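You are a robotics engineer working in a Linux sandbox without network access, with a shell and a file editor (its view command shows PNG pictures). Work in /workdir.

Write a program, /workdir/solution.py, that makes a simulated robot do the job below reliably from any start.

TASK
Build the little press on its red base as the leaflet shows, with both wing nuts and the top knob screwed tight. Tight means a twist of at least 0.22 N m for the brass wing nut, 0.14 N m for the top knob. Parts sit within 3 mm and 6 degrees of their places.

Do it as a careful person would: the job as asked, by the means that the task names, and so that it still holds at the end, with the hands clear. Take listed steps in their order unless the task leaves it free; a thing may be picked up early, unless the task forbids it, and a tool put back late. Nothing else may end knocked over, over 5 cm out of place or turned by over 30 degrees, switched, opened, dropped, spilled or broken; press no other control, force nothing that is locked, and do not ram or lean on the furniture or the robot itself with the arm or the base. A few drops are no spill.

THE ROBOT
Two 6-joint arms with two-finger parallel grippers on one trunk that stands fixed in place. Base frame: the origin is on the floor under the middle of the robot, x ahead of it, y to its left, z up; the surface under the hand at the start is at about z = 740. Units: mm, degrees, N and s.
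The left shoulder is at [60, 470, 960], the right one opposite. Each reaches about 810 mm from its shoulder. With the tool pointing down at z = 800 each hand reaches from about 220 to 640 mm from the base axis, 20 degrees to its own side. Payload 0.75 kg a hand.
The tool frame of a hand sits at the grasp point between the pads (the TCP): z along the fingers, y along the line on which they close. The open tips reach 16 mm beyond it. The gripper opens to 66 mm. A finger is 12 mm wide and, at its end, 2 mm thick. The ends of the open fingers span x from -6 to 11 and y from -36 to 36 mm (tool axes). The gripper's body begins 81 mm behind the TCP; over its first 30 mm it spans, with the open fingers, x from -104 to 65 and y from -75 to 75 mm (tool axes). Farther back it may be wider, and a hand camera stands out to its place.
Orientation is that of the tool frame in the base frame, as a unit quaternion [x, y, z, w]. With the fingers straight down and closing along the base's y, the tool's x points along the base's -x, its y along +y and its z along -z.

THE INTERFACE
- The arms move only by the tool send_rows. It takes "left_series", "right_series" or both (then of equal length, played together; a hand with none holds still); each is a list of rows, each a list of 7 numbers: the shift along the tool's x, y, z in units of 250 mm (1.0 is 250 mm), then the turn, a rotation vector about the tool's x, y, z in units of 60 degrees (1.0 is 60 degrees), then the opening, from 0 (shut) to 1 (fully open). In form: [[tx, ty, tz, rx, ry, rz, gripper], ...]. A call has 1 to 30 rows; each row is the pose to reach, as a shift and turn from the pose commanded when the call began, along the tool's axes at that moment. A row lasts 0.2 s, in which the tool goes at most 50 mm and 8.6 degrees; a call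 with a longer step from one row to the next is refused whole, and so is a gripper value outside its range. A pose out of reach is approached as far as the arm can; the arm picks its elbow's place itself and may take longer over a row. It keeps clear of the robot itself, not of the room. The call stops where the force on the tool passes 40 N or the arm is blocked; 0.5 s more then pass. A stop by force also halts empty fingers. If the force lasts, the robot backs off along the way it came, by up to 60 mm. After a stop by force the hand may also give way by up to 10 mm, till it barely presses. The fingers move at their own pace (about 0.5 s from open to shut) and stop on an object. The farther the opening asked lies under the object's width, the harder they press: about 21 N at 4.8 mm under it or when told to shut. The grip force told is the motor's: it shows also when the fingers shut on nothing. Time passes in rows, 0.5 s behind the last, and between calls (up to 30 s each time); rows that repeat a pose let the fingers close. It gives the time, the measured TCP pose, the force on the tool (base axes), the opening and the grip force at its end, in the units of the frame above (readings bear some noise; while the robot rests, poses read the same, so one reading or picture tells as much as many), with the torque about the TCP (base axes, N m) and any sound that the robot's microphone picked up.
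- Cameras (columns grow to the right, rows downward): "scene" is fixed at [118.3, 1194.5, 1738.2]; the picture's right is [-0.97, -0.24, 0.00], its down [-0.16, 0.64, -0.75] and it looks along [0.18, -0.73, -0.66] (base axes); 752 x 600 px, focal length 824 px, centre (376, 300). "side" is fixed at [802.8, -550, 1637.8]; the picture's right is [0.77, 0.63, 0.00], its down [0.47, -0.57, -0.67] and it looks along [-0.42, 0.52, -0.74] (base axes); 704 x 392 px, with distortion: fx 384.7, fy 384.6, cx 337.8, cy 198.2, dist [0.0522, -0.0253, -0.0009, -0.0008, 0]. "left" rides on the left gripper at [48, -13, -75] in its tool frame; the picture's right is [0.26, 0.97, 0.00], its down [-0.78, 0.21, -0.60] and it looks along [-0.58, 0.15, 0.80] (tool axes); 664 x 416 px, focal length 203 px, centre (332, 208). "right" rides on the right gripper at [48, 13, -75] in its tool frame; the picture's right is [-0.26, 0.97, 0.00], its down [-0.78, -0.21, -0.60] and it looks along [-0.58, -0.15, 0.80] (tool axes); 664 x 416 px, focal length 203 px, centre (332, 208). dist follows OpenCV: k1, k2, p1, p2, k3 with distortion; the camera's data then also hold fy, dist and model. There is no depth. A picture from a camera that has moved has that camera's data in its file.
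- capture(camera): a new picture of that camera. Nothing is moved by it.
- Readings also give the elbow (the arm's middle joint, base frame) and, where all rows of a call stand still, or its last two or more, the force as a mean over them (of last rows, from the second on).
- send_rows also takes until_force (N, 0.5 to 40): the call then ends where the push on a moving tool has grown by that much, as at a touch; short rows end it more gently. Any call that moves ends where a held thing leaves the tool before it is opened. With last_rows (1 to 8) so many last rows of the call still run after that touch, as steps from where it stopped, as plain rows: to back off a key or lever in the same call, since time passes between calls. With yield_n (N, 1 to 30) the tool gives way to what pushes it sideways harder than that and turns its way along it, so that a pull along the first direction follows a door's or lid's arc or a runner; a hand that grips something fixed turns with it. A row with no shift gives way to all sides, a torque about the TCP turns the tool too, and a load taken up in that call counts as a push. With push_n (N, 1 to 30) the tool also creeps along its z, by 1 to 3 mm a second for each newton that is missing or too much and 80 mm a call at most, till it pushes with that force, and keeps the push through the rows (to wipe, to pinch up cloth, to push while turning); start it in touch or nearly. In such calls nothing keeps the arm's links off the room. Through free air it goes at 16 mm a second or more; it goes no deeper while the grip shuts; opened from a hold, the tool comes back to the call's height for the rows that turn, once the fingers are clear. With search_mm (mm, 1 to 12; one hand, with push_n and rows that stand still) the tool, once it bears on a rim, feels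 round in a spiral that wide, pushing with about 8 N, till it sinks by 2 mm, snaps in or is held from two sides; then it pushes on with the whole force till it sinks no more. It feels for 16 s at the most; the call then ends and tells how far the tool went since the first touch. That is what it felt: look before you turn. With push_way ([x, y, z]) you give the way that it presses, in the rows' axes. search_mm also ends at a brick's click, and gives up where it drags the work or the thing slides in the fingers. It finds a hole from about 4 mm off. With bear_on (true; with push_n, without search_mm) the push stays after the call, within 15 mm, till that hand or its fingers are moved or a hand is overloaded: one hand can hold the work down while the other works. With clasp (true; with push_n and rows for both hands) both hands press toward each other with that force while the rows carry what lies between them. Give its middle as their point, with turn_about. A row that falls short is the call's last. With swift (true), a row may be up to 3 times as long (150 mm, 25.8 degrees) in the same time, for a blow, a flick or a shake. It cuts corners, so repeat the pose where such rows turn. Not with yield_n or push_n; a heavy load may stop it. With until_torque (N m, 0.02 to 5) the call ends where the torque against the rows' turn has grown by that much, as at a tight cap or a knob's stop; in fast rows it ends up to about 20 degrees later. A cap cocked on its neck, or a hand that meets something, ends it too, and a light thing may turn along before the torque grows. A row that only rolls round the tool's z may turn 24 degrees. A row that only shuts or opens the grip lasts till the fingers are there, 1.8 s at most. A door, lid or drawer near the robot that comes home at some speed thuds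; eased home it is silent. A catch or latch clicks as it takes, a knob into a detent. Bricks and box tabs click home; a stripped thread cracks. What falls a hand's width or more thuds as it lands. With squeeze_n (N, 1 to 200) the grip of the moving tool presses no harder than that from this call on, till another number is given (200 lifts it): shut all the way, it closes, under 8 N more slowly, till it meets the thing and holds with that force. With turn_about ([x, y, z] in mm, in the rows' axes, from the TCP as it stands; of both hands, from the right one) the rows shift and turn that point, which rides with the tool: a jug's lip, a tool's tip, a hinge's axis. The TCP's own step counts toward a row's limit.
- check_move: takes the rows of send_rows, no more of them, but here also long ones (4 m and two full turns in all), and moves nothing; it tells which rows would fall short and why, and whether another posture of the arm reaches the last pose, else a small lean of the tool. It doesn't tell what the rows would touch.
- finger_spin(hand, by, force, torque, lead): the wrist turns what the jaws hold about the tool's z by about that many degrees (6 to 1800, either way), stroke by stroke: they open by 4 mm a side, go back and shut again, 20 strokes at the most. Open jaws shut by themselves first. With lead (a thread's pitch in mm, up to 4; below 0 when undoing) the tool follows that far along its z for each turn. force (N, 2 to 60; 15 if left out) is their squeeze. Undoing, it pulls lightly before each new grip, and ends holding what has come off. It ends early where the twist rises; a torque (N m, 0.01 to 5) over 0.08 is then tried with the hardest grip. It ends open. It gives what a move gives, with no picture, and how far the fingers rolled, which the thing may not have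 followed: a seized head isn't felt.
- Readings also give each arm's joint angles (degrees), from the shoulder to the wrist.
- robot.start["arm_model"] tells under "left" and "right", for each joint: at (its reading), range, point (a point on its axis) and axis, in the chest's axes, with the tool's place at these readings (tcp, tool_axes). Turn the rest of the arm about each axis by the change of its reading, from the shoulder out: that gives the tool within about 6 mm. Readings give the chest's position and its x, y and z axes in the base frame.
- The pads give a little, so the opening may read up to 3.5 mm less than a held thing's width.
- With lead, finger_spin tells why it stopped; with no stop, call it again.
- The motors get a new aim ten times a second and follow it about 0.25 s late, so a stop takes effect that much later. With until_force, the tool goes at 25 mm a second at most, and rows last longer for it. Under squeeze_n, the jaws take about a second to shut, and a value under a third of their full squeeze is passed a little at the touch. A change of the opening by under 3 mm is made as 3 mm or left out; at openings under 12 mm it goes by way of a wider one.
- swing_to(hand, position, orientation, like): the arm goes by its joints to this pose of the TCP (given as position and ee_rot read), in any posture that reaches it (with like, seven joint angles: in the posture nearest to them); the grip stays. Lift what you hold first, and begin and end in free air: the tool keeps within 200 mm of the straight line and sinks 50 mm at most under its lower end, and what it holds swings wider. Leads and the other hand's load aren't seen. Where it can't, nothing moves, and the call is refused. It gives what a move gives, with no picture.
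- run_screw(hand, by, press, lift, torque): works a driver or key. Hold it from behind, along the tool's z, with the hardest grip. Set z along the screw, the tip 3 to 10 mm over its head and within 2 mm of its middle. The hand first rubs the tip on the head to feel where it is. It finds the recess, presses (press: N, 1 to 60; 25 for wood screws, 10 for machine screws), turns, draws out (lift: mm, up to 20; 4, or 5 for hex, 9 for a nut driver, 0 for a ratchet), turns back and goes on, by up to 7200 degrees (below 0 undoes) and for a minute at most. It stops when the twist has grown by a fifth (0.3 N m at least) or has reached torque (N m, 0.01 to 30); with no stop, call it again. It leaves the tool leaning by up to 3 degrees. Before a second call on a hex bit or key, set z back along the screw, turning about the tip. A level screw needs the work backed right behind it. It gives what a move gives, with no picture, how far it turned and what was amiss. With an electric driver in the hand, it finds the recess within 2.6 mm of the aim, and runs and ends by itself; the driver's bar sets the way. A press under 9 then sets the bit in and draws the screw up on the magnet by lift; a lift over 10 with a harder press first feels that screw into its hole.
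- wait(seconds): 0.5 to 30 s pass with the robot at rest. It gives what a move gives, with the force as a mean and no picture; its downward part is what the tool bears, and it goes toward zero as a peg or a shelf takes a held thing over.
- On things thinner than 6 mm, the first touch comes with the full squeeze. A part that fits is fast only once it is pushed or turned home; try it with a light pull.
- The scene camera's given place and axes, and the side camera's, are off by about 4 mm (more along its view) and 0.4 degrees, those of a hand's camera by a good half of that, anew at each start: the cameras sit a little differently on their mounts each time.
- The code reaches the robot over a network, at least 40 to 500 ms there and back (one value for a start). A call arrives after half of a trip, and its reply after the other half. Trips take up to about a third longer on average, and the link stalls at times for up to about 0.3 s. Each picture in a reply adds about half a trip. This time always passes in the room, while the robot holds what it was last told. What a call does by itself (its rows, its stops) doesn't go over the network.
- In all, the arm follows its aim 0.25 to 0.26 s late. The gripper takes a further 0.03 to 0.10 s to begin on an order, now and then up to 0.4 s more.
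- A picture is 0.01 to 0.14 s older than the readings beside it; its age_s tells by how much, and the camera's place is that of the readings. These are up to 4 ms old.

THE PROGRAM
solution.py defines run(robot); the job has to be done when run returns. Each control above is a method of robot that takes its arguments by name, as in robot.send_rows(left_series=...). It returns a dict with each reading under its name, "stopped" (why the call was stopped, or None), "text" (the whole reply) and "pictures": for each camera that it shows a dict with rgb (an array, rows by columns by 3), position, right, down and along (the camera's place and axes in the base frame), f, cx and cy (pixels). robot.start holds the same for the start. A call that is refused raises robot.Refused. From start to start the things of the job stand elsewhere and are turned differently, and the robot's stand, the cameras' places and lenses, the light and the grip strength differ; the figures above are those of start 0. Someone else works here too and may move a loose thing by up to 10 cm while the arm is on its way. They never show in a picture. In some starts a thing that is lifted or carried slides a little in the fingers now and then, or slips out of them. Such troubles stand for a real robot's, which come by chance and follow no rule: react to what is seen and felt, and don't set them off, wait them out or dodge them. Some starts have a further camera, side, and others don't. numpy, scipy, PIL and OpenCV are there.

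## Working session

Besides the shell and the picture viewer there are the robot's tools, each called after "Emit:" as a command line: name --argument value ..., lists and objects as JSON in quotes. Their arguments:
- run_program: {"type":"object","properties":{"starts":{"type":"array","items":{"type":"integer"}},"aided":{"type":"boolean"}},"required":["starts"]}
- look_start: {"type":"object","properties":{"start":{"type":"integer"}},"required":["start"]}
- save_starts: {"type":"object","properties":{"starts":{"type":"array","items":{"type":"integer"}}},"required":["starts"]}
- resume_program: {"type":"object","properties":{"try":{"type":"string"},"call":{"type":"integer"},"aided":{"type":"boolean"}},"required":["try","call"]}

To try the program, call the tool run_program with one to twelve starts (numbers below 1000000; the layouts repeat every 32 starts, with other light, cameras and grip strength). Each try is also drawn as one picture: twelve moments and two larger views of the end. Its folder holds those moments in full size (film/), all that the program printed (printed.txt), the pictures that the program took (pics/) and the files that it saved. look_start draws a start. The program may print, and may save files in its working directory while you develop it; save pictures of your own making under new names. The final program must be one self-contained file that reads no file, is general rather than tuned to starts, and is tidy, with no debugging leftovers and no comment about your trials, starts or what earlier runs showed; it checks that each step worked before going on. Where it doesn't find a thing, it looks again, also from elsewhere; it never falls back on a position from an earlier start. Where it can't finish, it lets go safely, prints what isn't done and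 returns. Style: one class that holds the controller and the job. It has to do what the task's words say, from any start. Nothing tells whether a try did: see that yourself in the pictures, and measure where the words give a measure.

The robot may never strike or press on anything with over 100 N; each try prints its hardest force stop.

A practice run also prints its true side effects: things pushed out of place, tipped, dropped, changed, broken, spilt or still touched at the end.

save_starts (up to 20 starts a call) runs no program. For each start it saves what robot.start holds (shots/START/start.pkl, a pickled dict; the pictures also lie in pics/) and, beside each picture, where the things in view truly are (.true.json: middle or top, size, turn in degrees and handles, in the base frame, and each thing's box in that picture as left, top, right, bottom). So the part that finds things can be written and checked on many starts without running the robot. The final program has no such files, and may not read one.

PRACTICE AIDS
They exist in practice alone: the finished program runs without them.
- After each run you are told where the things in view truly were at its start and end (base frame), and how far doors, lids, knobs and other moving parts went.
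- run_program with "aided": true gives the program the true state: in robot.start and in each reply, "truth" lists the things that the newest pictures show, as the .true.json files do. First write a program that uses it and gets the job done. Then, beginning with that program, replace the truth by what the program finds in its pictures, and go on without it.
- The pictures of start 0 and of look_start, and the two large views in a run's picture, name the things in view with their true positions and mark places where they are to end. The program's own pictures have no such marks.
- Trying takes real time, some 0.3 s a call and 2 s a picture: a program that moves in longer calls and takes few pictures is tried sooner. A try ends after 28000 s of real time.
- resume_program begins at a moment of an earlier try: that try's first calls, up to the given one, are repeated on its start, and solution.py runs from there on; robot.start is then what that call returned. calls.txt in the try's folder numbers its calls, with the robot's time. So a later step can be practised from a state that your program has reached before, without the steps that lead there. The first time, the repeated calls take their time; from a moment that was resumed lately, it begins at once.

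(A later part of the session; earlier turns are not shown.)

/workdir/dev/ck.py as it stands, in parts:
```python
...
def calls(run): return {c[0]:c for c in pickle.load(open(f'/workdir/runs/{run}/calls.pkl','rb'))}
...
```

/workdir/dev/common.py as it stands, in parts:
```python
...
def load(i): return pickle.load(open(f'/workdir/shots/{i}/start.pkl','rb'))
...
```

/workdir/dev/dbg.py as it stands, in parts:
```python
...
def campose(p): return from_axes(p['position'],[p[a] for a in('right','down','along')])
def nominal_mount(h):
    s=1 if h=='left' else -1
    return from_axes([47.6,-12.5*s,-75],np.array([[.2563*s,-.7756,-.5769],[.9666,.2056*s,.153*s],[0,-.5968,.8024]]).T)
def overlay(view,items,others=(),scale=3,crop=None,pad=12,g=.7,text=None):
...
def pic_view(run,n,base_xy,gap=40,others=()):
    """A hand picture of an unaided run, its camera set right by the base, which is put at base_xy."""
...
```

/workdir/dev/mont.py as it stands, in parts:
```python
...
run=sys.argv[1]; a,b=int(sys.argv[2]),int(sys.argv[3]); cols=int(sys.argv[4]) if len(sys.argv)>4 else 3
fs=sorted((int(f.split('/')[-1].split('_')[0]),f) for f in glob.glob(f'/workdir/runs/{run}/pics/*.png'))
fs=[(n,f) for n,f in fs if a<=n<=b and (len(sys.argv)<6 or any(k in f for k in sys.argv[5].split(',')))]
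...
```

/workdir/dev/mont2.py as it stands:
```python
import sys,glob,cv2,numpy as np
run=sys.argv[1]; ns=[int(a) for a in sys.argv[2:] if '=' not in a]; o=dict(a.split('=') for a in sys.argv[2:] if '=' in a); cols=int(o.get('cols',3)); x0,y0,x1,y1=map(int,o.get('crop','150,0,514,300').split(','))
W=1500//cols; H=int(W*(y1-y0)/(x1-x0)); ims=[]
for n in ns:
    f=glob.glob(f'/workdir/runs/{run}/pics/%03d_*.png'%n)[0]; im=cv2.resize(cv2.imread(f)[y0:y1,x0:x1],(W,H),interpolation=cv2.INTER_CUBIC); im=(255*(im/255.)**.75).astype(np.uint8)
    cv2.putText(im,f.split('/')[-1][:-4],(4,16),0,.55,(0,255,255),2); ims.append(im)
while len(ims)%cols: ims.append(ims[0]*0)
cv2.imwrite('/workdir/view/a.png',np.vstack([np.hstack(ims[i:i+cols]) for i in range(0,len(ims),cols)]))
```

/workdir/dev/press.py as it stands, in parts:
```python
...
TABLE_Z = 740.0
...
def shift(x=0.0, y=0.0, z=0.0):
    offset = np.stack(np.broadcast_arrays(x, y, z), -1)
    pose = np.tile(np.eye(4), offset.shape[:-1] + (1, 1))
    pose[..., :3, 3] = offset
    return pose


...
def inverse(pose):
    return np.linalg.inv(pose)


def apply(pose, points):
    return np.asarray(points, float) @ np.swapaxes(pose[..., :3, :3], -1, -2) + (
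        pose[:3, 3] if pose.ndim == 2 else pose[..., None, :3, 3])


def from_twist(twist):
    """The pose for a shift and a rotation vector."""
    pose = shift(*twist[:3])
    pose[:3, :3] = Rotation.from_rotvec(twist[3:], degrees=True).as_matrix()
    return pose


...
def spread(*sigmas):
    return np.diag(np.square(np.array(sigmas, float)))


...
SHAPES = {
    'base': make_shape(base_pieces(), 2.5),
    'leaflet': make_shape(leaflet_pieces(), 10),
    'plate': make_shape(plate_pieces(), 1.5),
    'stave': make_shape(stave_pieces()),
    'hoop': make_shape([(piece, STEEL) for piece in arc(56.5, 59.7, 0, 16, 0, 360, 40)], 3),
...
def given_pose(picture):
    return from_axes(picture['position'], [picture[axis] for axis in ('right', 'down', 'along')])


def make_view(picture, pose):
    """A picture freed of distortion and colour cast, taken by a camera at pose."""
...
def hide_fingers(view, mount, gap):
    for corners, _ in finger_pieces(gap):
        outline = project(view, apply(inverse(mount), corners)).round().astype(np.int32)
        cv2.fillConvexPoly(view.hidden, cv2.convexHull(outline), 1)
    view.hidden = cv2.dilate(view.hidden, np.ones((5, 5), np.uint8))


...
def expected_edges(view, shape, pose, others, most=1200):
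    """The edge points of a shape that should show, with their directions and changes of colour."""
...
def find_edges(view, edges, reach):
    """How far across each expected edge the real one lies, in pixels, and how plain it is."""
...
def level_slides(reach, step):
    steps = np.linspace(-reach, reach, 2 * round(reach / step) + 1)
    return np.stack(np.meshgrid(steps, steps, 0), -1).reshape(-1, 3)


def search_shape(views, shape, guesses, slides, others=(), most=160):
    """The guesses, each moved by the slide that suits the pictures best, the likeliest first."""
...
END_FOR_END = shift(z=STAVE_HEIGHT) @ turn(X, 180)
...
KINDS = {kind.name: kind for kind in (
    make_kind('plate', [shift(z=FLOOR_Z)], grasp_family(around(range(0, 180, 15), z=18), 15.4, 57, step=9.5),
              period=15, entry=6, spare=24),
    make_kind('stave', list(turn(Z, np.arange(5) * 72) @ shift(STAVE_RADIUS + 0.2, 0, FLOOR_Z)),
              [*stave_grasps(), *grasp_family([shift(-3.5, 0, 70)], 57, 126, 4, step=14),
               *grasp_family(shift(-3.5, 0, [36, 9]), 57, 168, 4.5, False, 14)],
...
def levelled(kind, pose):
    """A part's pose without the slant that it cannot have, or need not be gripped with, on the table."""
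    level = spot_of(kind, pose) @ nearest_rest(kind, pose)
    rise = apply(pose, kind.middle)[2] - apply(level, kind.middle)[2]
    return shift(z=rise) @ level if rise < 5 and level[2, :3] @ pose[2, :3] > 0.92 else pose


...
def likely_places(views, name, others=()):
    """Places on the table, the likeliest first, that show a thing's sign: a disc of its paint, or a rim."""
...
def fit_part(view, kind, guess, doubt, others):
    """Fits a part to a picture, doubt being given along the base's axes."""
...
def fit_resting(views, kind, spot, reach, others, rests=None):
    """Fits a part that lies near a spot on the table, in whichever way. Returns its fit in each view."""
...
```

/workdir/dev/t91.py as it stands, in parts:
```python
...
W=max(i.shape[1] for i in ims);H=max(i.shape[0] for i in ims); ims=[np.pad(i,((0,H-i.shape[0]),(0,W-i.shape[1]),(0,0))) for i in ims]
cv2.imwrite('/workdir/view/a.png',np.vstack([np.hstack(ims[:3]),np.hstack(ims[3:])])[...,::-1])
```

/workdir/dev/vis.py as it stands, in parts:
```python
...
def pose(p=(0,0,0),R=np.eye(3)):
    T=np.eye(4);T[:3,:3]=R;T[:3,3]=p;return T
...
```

View /workdir/runs/036_start128/film.png

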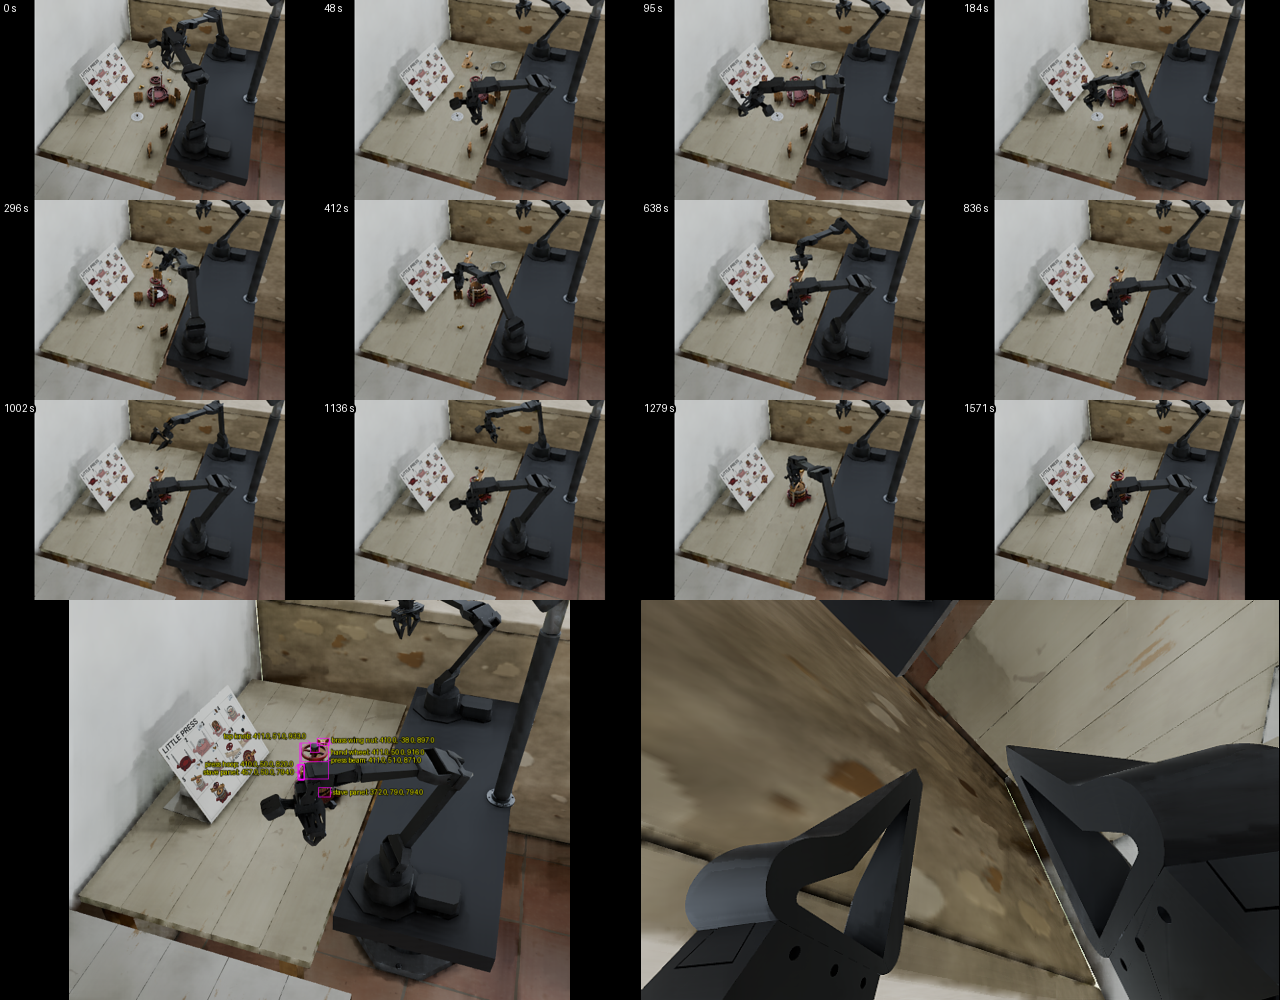

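```bash
cd /workdir/dev; cat > t94.py <<'E'
from dbg import *
ims=[]
def num(f): return int(f.split('/')[-1].split('_')[0])
def tile(f,text,crop=(170,0,494,290)):
    x0,y0,x1,y1=crop; im=cv2.resize(cv2.imread(f)[y0:y1,x0:x1],(375,336),interpolation=cv2.INTER_CUBIC); im=(255*(im/255.)**.75).astype(np.uint8); cv2.putText(im,text,(4,18),0,.6,(0,255,255),2); return im
for run in sorted(glob.glob('/workdir/runs/036_*')):
    fs=sorted((f for f in glob.glob(run+'/pics/*.png') if f.endswith(('left.png','right.png'))),key=num)
    ims.append(tile(fs[-1],run[-3:]+' last'))
fs=sorted((f for f in glob.glob('/workdir/runs/036_start128/pics/*.png') if f.endswith(('left.png','right.png'))),key=num)
over=[f for f in fs if num(f)>130 and np.linalg.norm(apply(campose(json.load(open(f[:-4]+'.json')))@inverse(nominal_mount(f.split('_')[-1][:-4])),(0,0,0))[:2]-(410,50))<75]
print([num(f) for f in over])
ims+= [tile(over[2],'128 pic %d'%num(over[2])),tile(over[14],'128 pic %d'%num(over[14]))]
cv2.imwrite('/workdir/view/a.png',np.vstack([np.hstack(ims[i:i+4]) for i in range(0,12,4)]))
E
python t94.py
```

```text
[135, 138, 163, 178, 182, 198, 211, 214, 227, 230, 244, 247, 262, 264, 282, 285, 298, 314, 317, 334, 348, 350, 375, 428, 621, 688, 723, 762, 929, 931, 949, 965, 967, 988, 991, 1057]
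```

View /workdir/view/a.png

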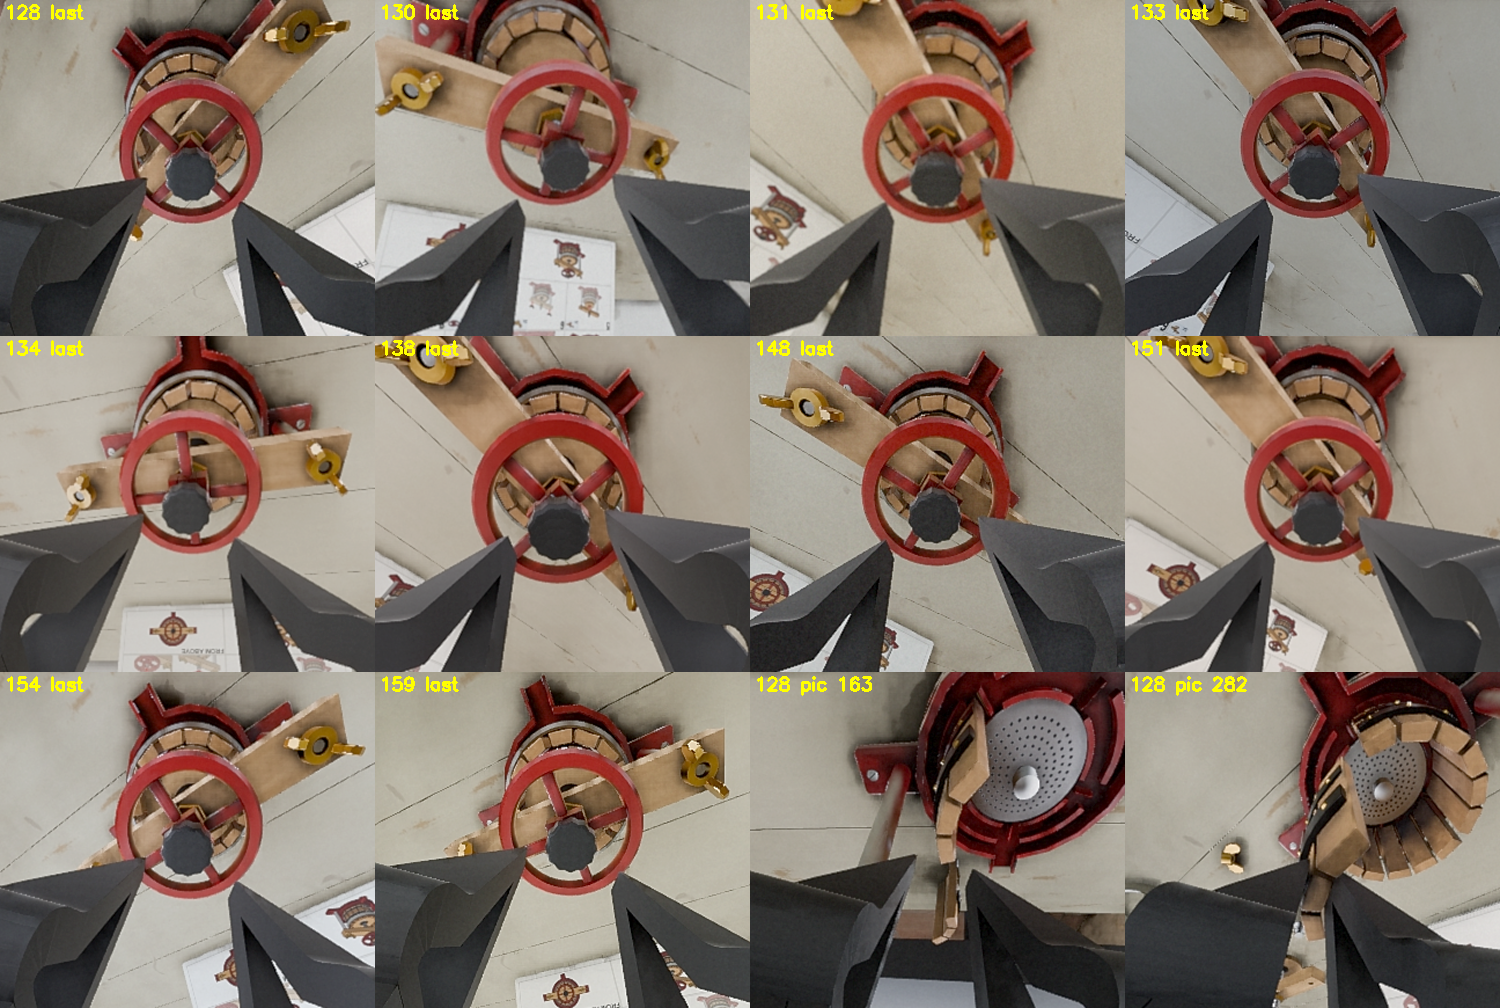

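```bash
cd /workdir/dev; python - <<'E'
from dbg import *
run='036_start131'
fs=sorted((f for f in glob.glob(f'/workdir/runs/{run}/pics/*.json') if not f.split('/')[-1].startswith('000')),key=lambda f:int(f.split('/')[-1].split('_')[0]))
caps=[l.split()[:2] for l in open(f'/workdir/runs/{run}/calls.txt') if 'capture' in l]
out=[]
for c,f in zip(caps,fs):
    side=f.split('_')[-1][:-5]; n=int(f.split('/')[-1].split('_')[0])
    if float(c[1])>1300: break
    if side in('left','right'):
        T=campose(json.load(open(f)))@inverse(nominal_mount(side))
        if T[2,3]<960 and float(c[1])>160: out.append('%d%s(%d,%d,%d)'%(n,side[0],*T[:3,3]))
    elif side=='scene': out.append('\n[%d scene %ss]\n'%(n,c[1]))
print(' '.join(out))
E
```

```text
[4 scene 7.7s]
 
[67 scene 136.5s]
 71r(606,-21,879) 73r(587,-20,830) 81r(606,-22,832) 85r(447,-221,848) 94r(462,-255,851) 98r(552,-19,818) 100r(542,-26,780) 114r(553,-21,770) 118r(332,-44,784) 127r(318,-46,803) 131l(645,220,810) 133l(660,214,781) 139l(670,207,775) 144l(454,-51,811) 146l(453,-52,799) 162l(428,-45,820) 166l(504,189,870) 168l(520,182,842) 174l(532,176,838) 178l(461,2,937) 181l(460,-2,857) 184l(456,-4,859) 198l(428,-11,878) 201r(425,-234,873) 203r(435,-229,841) 212r(445,-225,836) 215r(516,-55,931) 218r(512,-50,854) 237r(512,-67,874) 241l(486,-13,910) 243l(423,303,882) 245l(430,306,850) 251l(434,307,841) 254l(366,18,847) 263l(357,17,866) 266r(314,29,873) 268r(335,18,845) 275r(345,15,837) 277r(460,-110,927) 280r(459,-104,854) 296r(437,-100,874) 298r(489,-52,916) 301l(324,330,875) 303l(320,321,841) 310l(316,313,835) 313l(407,-64,925) 316l(413,-63,848) 328l(409,-48,874) 332r(471,-64,944) 335l(490,94,857) 338l(522,84,853) 341l(519,93,852) 343l(490,98,852) 345l(504,78,831) 351l(517,69,829) 354l(355,6,854) 364l(356,5,877) 369r(370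,23,878) 372r(382,35,861) 375l(382,47,860) 377l(385,41,862) 380l(388,44,860) 384l(354,84,813) 387r(370,29,820) 391r(471,-63,944) 
[412 scene 715.5s]
 415l(347,13,818) 418r(378,35,856) 422l(381,44,856) 424l(384,39,860) 427l(387,44,854) 430l(353,82,809) 434r(370,30,822) 438r(471,-61,945) 
[459 scene 849.0s]
 462l(351,15,820) 465r(378,35,859) 468l(380,47,857) 470l(385,38,861) 474l(387,43,855) 477l(354,82,810) 480r(372,30,821) 482r(376,32,785) 496r(379,33,768) 500r(502,-239,785) 510r(499,-236,804) 514r(466,-62,945) 
[535 scene 1010.5s]
 538r(522,-301,821) 540r(529,-230,827) 542r(476,-262,850) 544r(486,-273,855) 547r(502,-245,832) 549r(451,-248,803) 551r(522,-301,818) 556r(470,-62,944) 
[576 scene 1116.8s]
 579r(547,-165,816) 582r(570,-192,861) 584r(545,-236,805) 587r(546,-190,825) 590r(558,-214,826) 592r(544,-234,845) 595r(547,-164,817) 597r(554,-168,784) 607r(556,-175,774) 611r(375,48,787) 624r(468,-62,945) 
[645 scene 1265.3s]
 648l(392,154,801) 650l(389,133,775) 656l(386,117,774) 658l(380,190,850) 668l(358,190,860)
```

```bash
cd /workdir; sed -n 1,30p solution.py; grep -n "^\s*#" solution.py | grep -v -- '-----'; grep -n -i "start [0-9]\|trial\|debug\|layout\|earlier run\|TODO" solution.py; awk 'length>120 {print FILENAME": "FNR": "length}' solution.py; python -m pyflakes solution.py 2>&1 | head
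```

```text
"""Builds the little press on its red base.

Each arm is calibrated against the base with its hand camera. Every part is found
by its colours, measured by fitting a model of it to the edges in a picture, carried
(by way of the table where one grip cannot do it) and guided home by sight.
Lengths are in mm and angles in degrees; a pose is a 4 x 4 matrix.
"""
from contextlib import suppress
from functools import cache
from itertools import chain, islice, pairwise
from types import SimpleNamespace

import cv2
import numpy as np
from scipy.optimize import least_squares
from scipy.spatial import ConvexHull, cKDTree
from scipy.spatial.transform import Rotation

X, Y, Z = range(3)
TABLE_Z = 740.0


# ------------------------------------------------------------------ poses

def shift(x=0.0, y=0.0, z=0.0):
    offset = np.stack(np.broadcast_arrays(x, y, z), -1)
    pose = np.tile(np.eye(4), offset.shape[:-1] + (1, 1))
    pose[..., :3, 3] = offset
    return pose

345:# The studs are so thin that they could pass between the points of a finger, so they get a wider berth.
solution.py: 1107: 126
solution.py: 1173: 121
python3.13: No module named pyflakes
```

```bash
cd /workdir/dev; python mont2.py 036_start131 127 263 266 275 328 335 345 351 354 364 369 372 384 387 415 430 434 480 482 496 500 510 538 551 595 597 607 611 648 668 cols=6 crop=150,0,514,300
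```

```text
(no output)
```

View /workdir/view/a.png

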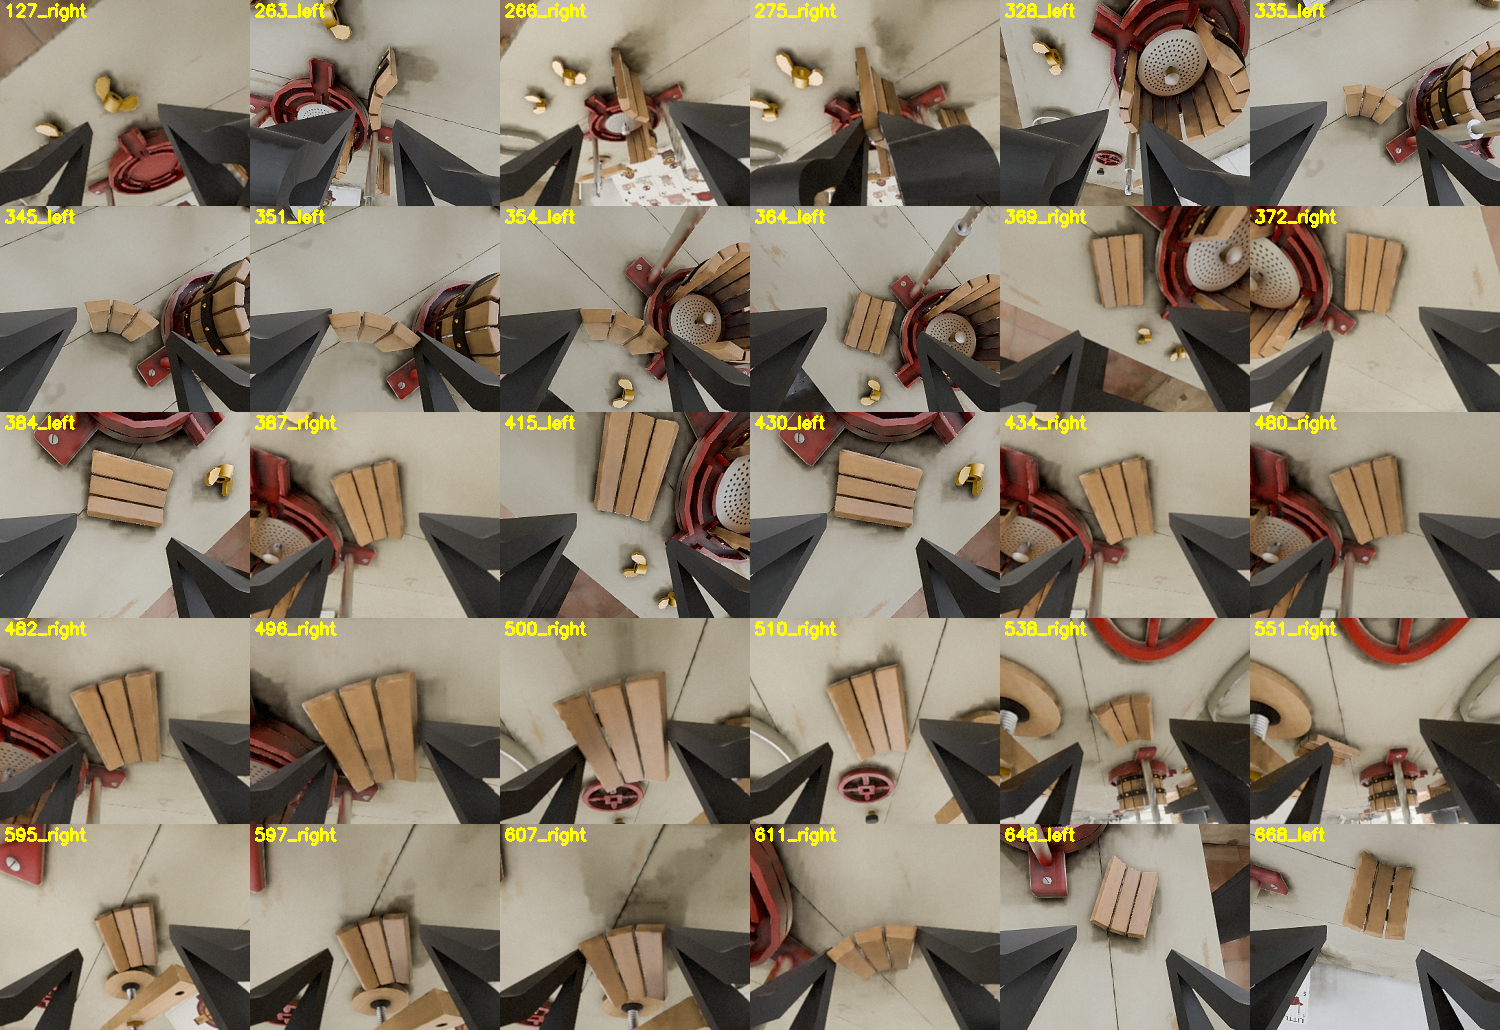

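```bash
cd /workdir/dev; cat > t95.py <<'E'
from t90 import *
kind=KINDS['stave']; seats=kind.seats; ims=[]; xy=np.array([460,-50.])
ring=[(SHAPES['stave'],seats[k]) for k in (0,2,3,4)]
views=[]
for n in (369,372,375,384,387,415,434,480):
    v,base=pic_view('036_start131',n,xy,66,ring); others=[(SHAPES['base'],base)]+[(s,base@T) for s,T in ring]
    if n==369: spot=shift(*next(likely_places([v],'stave',others))[0],TABLE_Z); print(spot[:2,3])
    f,=fit_resting([v],kind,spot,20,others); views.append((v,others))
    free=fit_part(v,kind,f.pose,spread(3,3,3,4,4,4),others); flip=fit_part(v,kind,levelled(kind,f.pose@END_FOR_END),spread(3,3,3,4,4,4),others)
    print(n,'base q%.2f'%v.basefit.quality,'rest q%.2f w%d'%(f.quality,f.weight),apply(f.pose,kind.middle).round(1),f.pose[:3,Z].round(2),f.pose[:3,X].round(2),'| free q%.2f'%free.quality,free.pose[:3,Z].round(2),free.pose[:3,Y].round(2),'| flip q%.2f'%flip.quality,flip.pose[:3,Z].round(2))
    ims.append(overlay(v,[(kind.shape,free.pose)],others,scale=370,pad=12,text=str(n)))
W=max(i.shape[1] for i in ims);H=max(i.shape[0] for i in ims); ims=[np.pad(i,((0,H-i.shape[0]),(0,W-i.shape[1]),(0,0))) for i in ims]
cv2.imwrite('/workdir/view/a.png',np.vstack([np.hstack(ims[:4]),np.hstack(ims[4:])])[...,::-1])
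E
python t95.py
```

```text
[401.  48.]
369 base q0.34 rest q0.24 w98 [386.4  43.4 780.1] [ 0.02 -0.03 -1.  ] [-0.72  0.7  -0.03] | free q0.24 [ 0.02 -0.03 -1.  ] [ 0.7   0.72 -0.  ] | flip q0.17 [-0.01  0.03  1.  ]
372 base q0.35 rest q0.23 w108 [393.   30.2 780.1] [-0.  0.  1.] [-0.49  0.87 -0.  ] | free q0.25 [0.   0.02 1.  ] [-0.87 -0.49  0.01] | flip q0.25 [-0.03 -0.02 -1.  ]
375 base q0.26 rest q0.44 w278 [391.8  39.3 754.7] [0.81 0.56 0.19] [ 0.17  0.09 -0.98] | free q0.48 [0.82 0.54 0.17] [-0.54  0.84 -0.05] | flip q0.49 [-0.84 -0.53 -0.12]
384 base q0.31 rest q0.56 w273 [383.5  54.8 748.1] [0.9  0.44 0.04] [ 0.02  0.06 -1.  ] | free q0.56 [0.9  0.44 0.04] [-0.44  0.9   0.05] | flip q0.55 [-0.9  -0.44 -0.02]
387 base q0.46 rest q0.30 w288 [380.2  44.1 748.7] [0.8  0.59 0.06] [ 0.04  0.04 -1.  ] | free q0.31 [0.8  0.6  0.05] [-0.6   0.8   0.02] | flip q0.31 [-0.81 -0.59  0.03]
415 base q0.29 rest q0.18 w67 [384.7  34.  780.1] [ 0. -0.  1.] [-0.48  0.88  0.  ] | free q0.20 [0. 0. 1.] [-0.88 -0.47  0.01] | flip q0.20 [ 0.01 -0.02 -1.  ]
434 base q0.45 rest q0.30 w289 [380.3  43.9 748.6] [0.8  0.6  0.06] [ 0.05  0.03 -1.  ] | free q0.30 [0.8  0.6  0.05] [-0.6  0.8 -0. ] | flip q0.31 [-0.81 -0.59  0.03]
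480 base q0.45 rest q0.31 w286 [380.5  43.7 747.6] [0.81 0.58 0.03] [ 0.02  0.02 -1.  ] | free q0.31 [0.81 0.59 0.01] [-0.59  0.81  0.01] | flip q0.29 [-0.81 -0.58  0.03]
```

View /workdir/view/a.png

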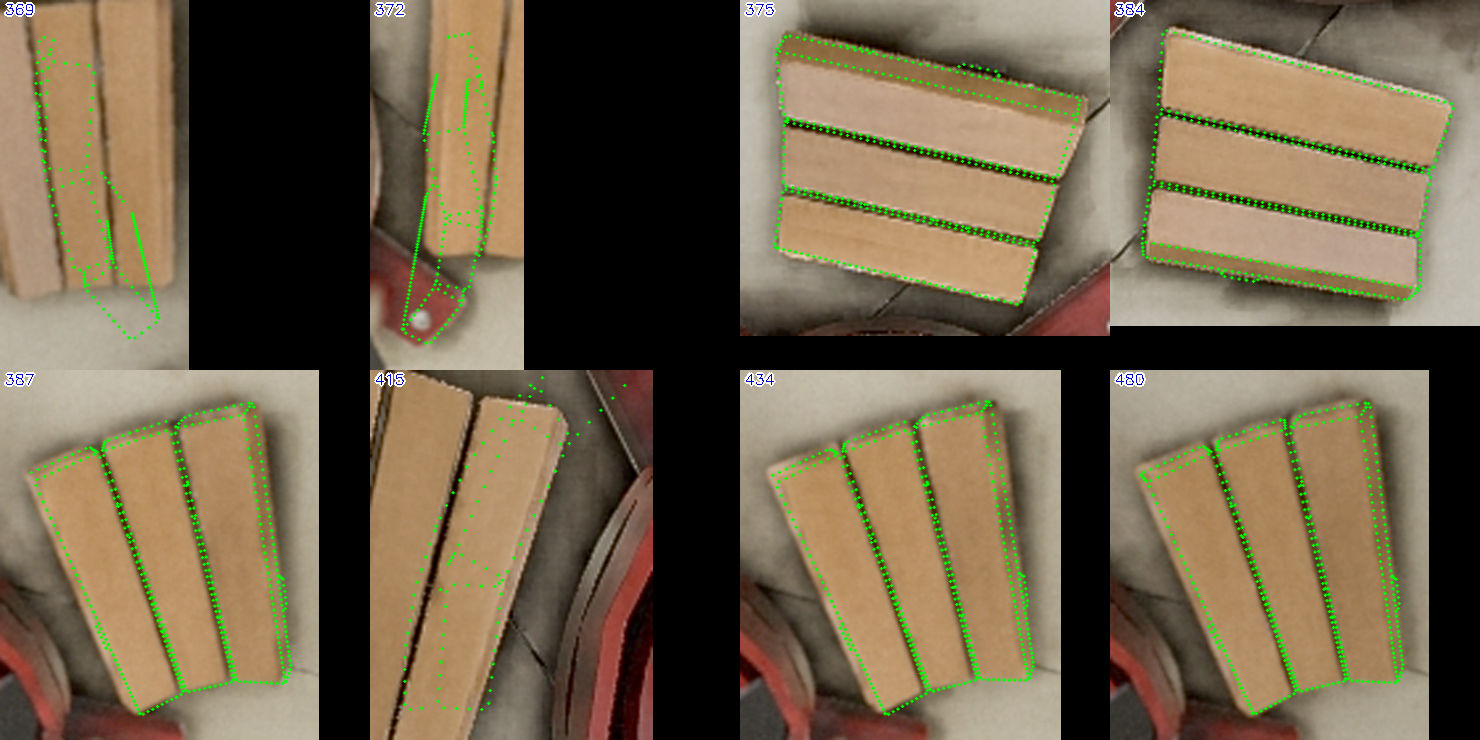

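```bash
cd /workdir/dev; cat > t96.py <<'E'
from t90 import *
kind=KINDS['stave']; seats=kind.seats; ims=[]
def raw(run,n,gap=66):
    f=glob.glob(f'/workdir/runs/{run}/pics/%03d_*.png'%n)[0]; p=json.load(open(f[:-4]+'.json')); p['rgb']=cv2.imread(f)[...,::-1].copy()
    v=make_view(p,given_pose(p)); hide_fingers(v,nominal_mount(f.split('_')[-1][:-4]),gap); return v
rng=np.random.default_rng(0)
for run,n,xy in (('036_start131',387,(460,-50)),('036_start131',415,(460,-50)),('036_start131',369,(460,-50)),('036_start131',384,(460,-50)),('036_start131',510,None),('036_start131',648,None),('034_start58',351,None),('034_start58',366,None)):
    v=raw(run,n)
    # rough place: the wood nearest the picture's middle
    best=None
    for place,_ in islice(likely_places([v],'stave'),2):
        spot=shift(*place,TABLE_Z); found=search_shape([v],kind.shape,spot@kind.lies[1],np.concatenate([level_slides(24,2)+(0,0,z) for z in(-12,-6,0,6,12)]),(),100)[:3]
        for g in found:
            for k in range(8):
                c=shift(*kind.middle); f=fit_part(v,kind,g@c@from_twist(np.r_[rng.normal(size=3)*2,rng.normal(size=3)*(2,3,7)]*(k>0))@inverse(c),spread(6,6,6,6,6,6),())
                if f.weight>150 and (best is None or f.quality>best.quality): best=f
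    if best is None: print(n,'none'); continue
    e=expected_edges(v,kind.shape,inverse(v.pose)@best.pose,()); off,pl=find_edges(v,e,2)
    print(n,'q%.2f w%d'%(best.quality,best.weight),apply(best.pose,kind.middle).round(1),'axis',best.pose[:3,Z].round(2),'roll',best.pose[2,Y].round(2),'plain %.2f'%(pl@e.weight/e.weight.sum()),'range',np.linalg.norm(apply(best.pose,kind.middle)-v.pose[:3,3]).round())
    ims.append(overlay(v,[(kind.shape,best.pose)],(),scale=370,pad=12,text=str(n)))
W=max(i.shape[1] for i in ims);H=max(i.shape[0] for i in ims); ims=[np.pad(i,((0,H-i.shape[0]),(0,W-i.shape[1]),(0,0))) for i in ims]
while len(ims)<8: ims.append(ims[0]*0)
cv2.imwrite('/workdir/view/a.png',np.vstack([np.hstack(ims[:4]),np.hstack(ims[4:])])[...,::-1])
E
time python t96.py
```

```text
387 q0.30 w284 [383.6  34.9 749.7] axis [ 0.82  0.57 -0.01] roll -0.0 plain 0.51 range 156.0
415 q0.50 w267 [393.6  45.8 757.5] axis [0.86 0.51 0.07] roll 0.1 plain 0.75 range 151.0
369 q0.33 w359 [381.6  35.3 752.4] axis [0.82 0.55 0.13] roll -0.05 plain 0.55 range 203.0
384 q0.56 w273 [376.2  45.3 746.7] axis [0.87 0.48 0.13] roll 0.07 plain 0.78 range 157.0
510 q0.34 w275 [ 502.1 -245.7  751.8] axis [ 0.27 -0.96  0.07] roll 0.13 plain 0.56 range 137.0
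648 q0.37 w302 [369.5  95.2 749.8] axis [-0.48 -0.87 -0.11] roll 0.05 plain 0.55 range 159.0
351 q0.20 w153 [465.  320.1 744.5] axis [0.99 0.03 0.12] roll -0.03 plain 0.28 range 241.0
366 q0.25 w226 [330.7 261.  747.7] axis [-0.38 -0.92 -0.01] roll 0.19 plain 0.42 range 131.0
real	0m16.176s
user	0m15.876s
sys	0m0.480s
```

View /workdir/view/a.png

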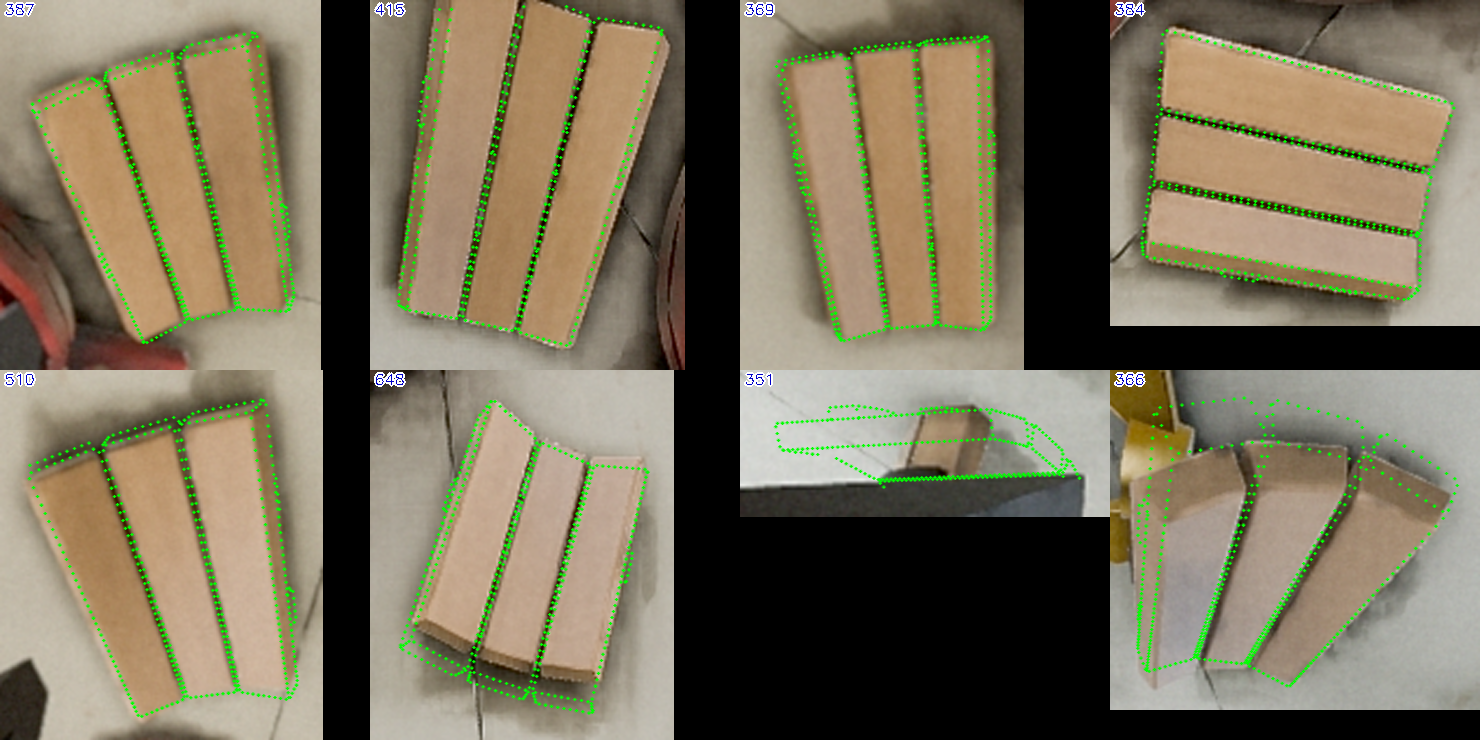

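```bash
cd /workdir/dev; cat > low.py <<'E'
"""low.py RUN t0 t1: the low hand pictures of an unaided run, with the tool's place; surveys are marked"""
from dbg import *
import sys
run,t0,t1=sys.argv[1],float(sys.argv[2]),float(sys.argv[3])
fs=sorted((f for f in glob.glob(f'/workdir/runs/{run}/pics/*.json') if not f.split('/')[-1].startswith('000')),key=lambda f:int(f.split('/')[-1].split('_')[0]))
caps=[l.split()[:2] for l in open(f'/workdir/runs/{run}/calls.txt') if 'capture' in l]
out=[]
for c,f in zip(caps,fs):
    side=f.split('_')[-1][:-5]; n=int(f.split('/')[-1].split('_')[0])
    if not t0<float(c[1])<t1: continue
    if side in('left','right'):
        T=campose(json.load(open(f)))@inverse(nominal_mount(side))
        if T[2,3]<990: out.append('%d%s(%d,%d,%d)'%(n,side[0],*T[:3,3]))
    elif side=='scene': out.append('\n[%d scene %ss]\n'%(n,c[1]))
print(' '.join(out))
E
python low.py 036_start128 560 1200; python low.py 036_start131 1450 2000; python low.py 036_start134 560 1000
```

```text
408l(409,-39,935) 412l(409,-39,928) 428l(410,-21,965) 432r(415,-37,946) 548r(415,-39,947) 550r(361,-144,813) 552r(371,-135,781) 563r(379,-130,774) 566r(416,-208,785) 575r(402,-202,802) 577r(456,-221,801) 579r(436,-212,774) 591r(424,-210,772) 593r(302,-35,796) 601r(296,-45,812) 606l(299,-44,827) 608l(295,-44,789) 613l(294,-45,782) 623l(488,356,987) 633r(487,-356,982) 
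[637 scene 899.8s]
 640r(313,-44,814) 642r(304,-53,813) 644r(315,-43,782) 654r(325,-35,776) 656r(298,-112,781) 665r(311,-130,793) 669l(282,-84,812) 671l(292,-94,781) 690l(483,358,982) 700r(486,-355,983) 
[704 scene 1013.2s]
 707l(316,-115,820) 709l(313,-115,784) 715l(315,-115,779) 725l(482,356,986) 735r(488,-354,982) 
[739 scene 1079.5s]
 743r(319,-87,821) 745r(320,-85,787) 764l(486,354,984) 774r(487,-356,985) 
[778 scene 1152.5s]
 781l(312,-88,823) 783l(311,-87,786) 789l(309,-88,781) 792l(412,136,946) 794l(411,138,930) 809l(410,144,961)
800r(462,-83,971) 803l(301,-15,809) 805l(310,-25,777) 816l(314,-35,768) 827l(484,356,982) 836r(488,-353,984) 
[840 scene 1524.1s]
 844r(306,-143,813) 846r(313,-135,781) 856r(317,-132,773) 859r(328,-43,791) 865r(327,-46,813) 868l(301,-33,824) 870l(312,-33,789) 876l(317,-38,784) 878l(465,36,947) 880l(466,37,930) 893l(460,51,959) 895l(459,42,941) 992l(461,46,947) 994l(315,131,803) 996l(318,153,777) 1009l(313,172,776) 1012l(328,-107,797) 1022l(301,-95,805) 1025r(324,-99,822) 1027r(329,-104,789) 1033r(330,-104,782) 1035r(463,-138,943) 1037r(461,-138,932) 1052r(462,-140,966) 1054r(461,-141,944) 1147r(459,-138,950) 1149r(471,-332,816) 1152r(469,-334,782) 1157r(466,-336,774) 1159r(429,-82,970) 1161r(431,-80,961)
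380r(362,-175,784) 398l(486,356,983) 407r(485,-360,984) 
[411 scene 611.4s]
 414r(344,-207,819) 416r(336,-199,785) 427r(330,-189,779) 429r(383,-240,796) 437r(399,-235,807) 440r(379,-247,825) 442r(382,-245,791) 451r(385,-243,783) 453r(460,-44,948) 455r(461,-43,932) 469r(453,-44,966) 472r(458,-47,945) 576r(458,-43,956) 580l(312,93,820) 582l(315,103,783) 593l(315,109,776) 595l(348,284,780) 602l(379,292,792) 604l(361,279,826) 606l(359,280,792) 611l(357,281,784) 613l(464,132,947) 615l(461,132,929) 631l(460,131,968) 633l(461,133,941)
```

```bash
cd /workdir/dev; python mont2.py 036_start128 606 608 613 640 644 654 656 665 669 671 707 709 715 743 745 781 783 789 cols=6 crop=230,70,434,260; cp ../view/a.png /tmp/a1.png; python mont2.py 036_start131 803 805 816 844 846 856 cols=6 crop=230,70,434,260; python - <<'E'
import cv2,numpy as np
cv2.imwrite('/workdir/view/a.png',np.vstack([cv2.imread('/tmp/a1.png'),cv2.imread('/workdir/view/a.png')]))
E
grep -n "" ../runs/036_start128/calls.txt | awk '$2>835 && $2<865 || $2>1020 && $2<1040 {printf "%s:%s:%s ", $1,$2,substr($4,1,1)}'
```

```text
556:556:836.5:s 557:557:843.3:s 558:558:844.1:s 559:559:844.3:c 560:560:846.1:s 561:561:846.2:c 562:562:847.2:s 563:563:848.0:s 564:564:849.5:s 565:565:850.5:s 566:566:850.7:c 567:567:853.7:s 568:568:854.7:s 569:569:855.8:s 570:570:861.5:s 571:571:864.5:s 572:572:864.6:c 656:656:1023.5:s 657:657:1023.7:c 658:658:1025.3:s 659:659:1025.4:c 660:660:1026.5:s 661:661:1027.4:s 662:662:1028.2:s 663:663:1029.8:s 664:664:1030.9:s 665:665:1031.0:c 666:666:1033.6:s 667:667:1034.6:s 668:668:1036.0:s 
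```

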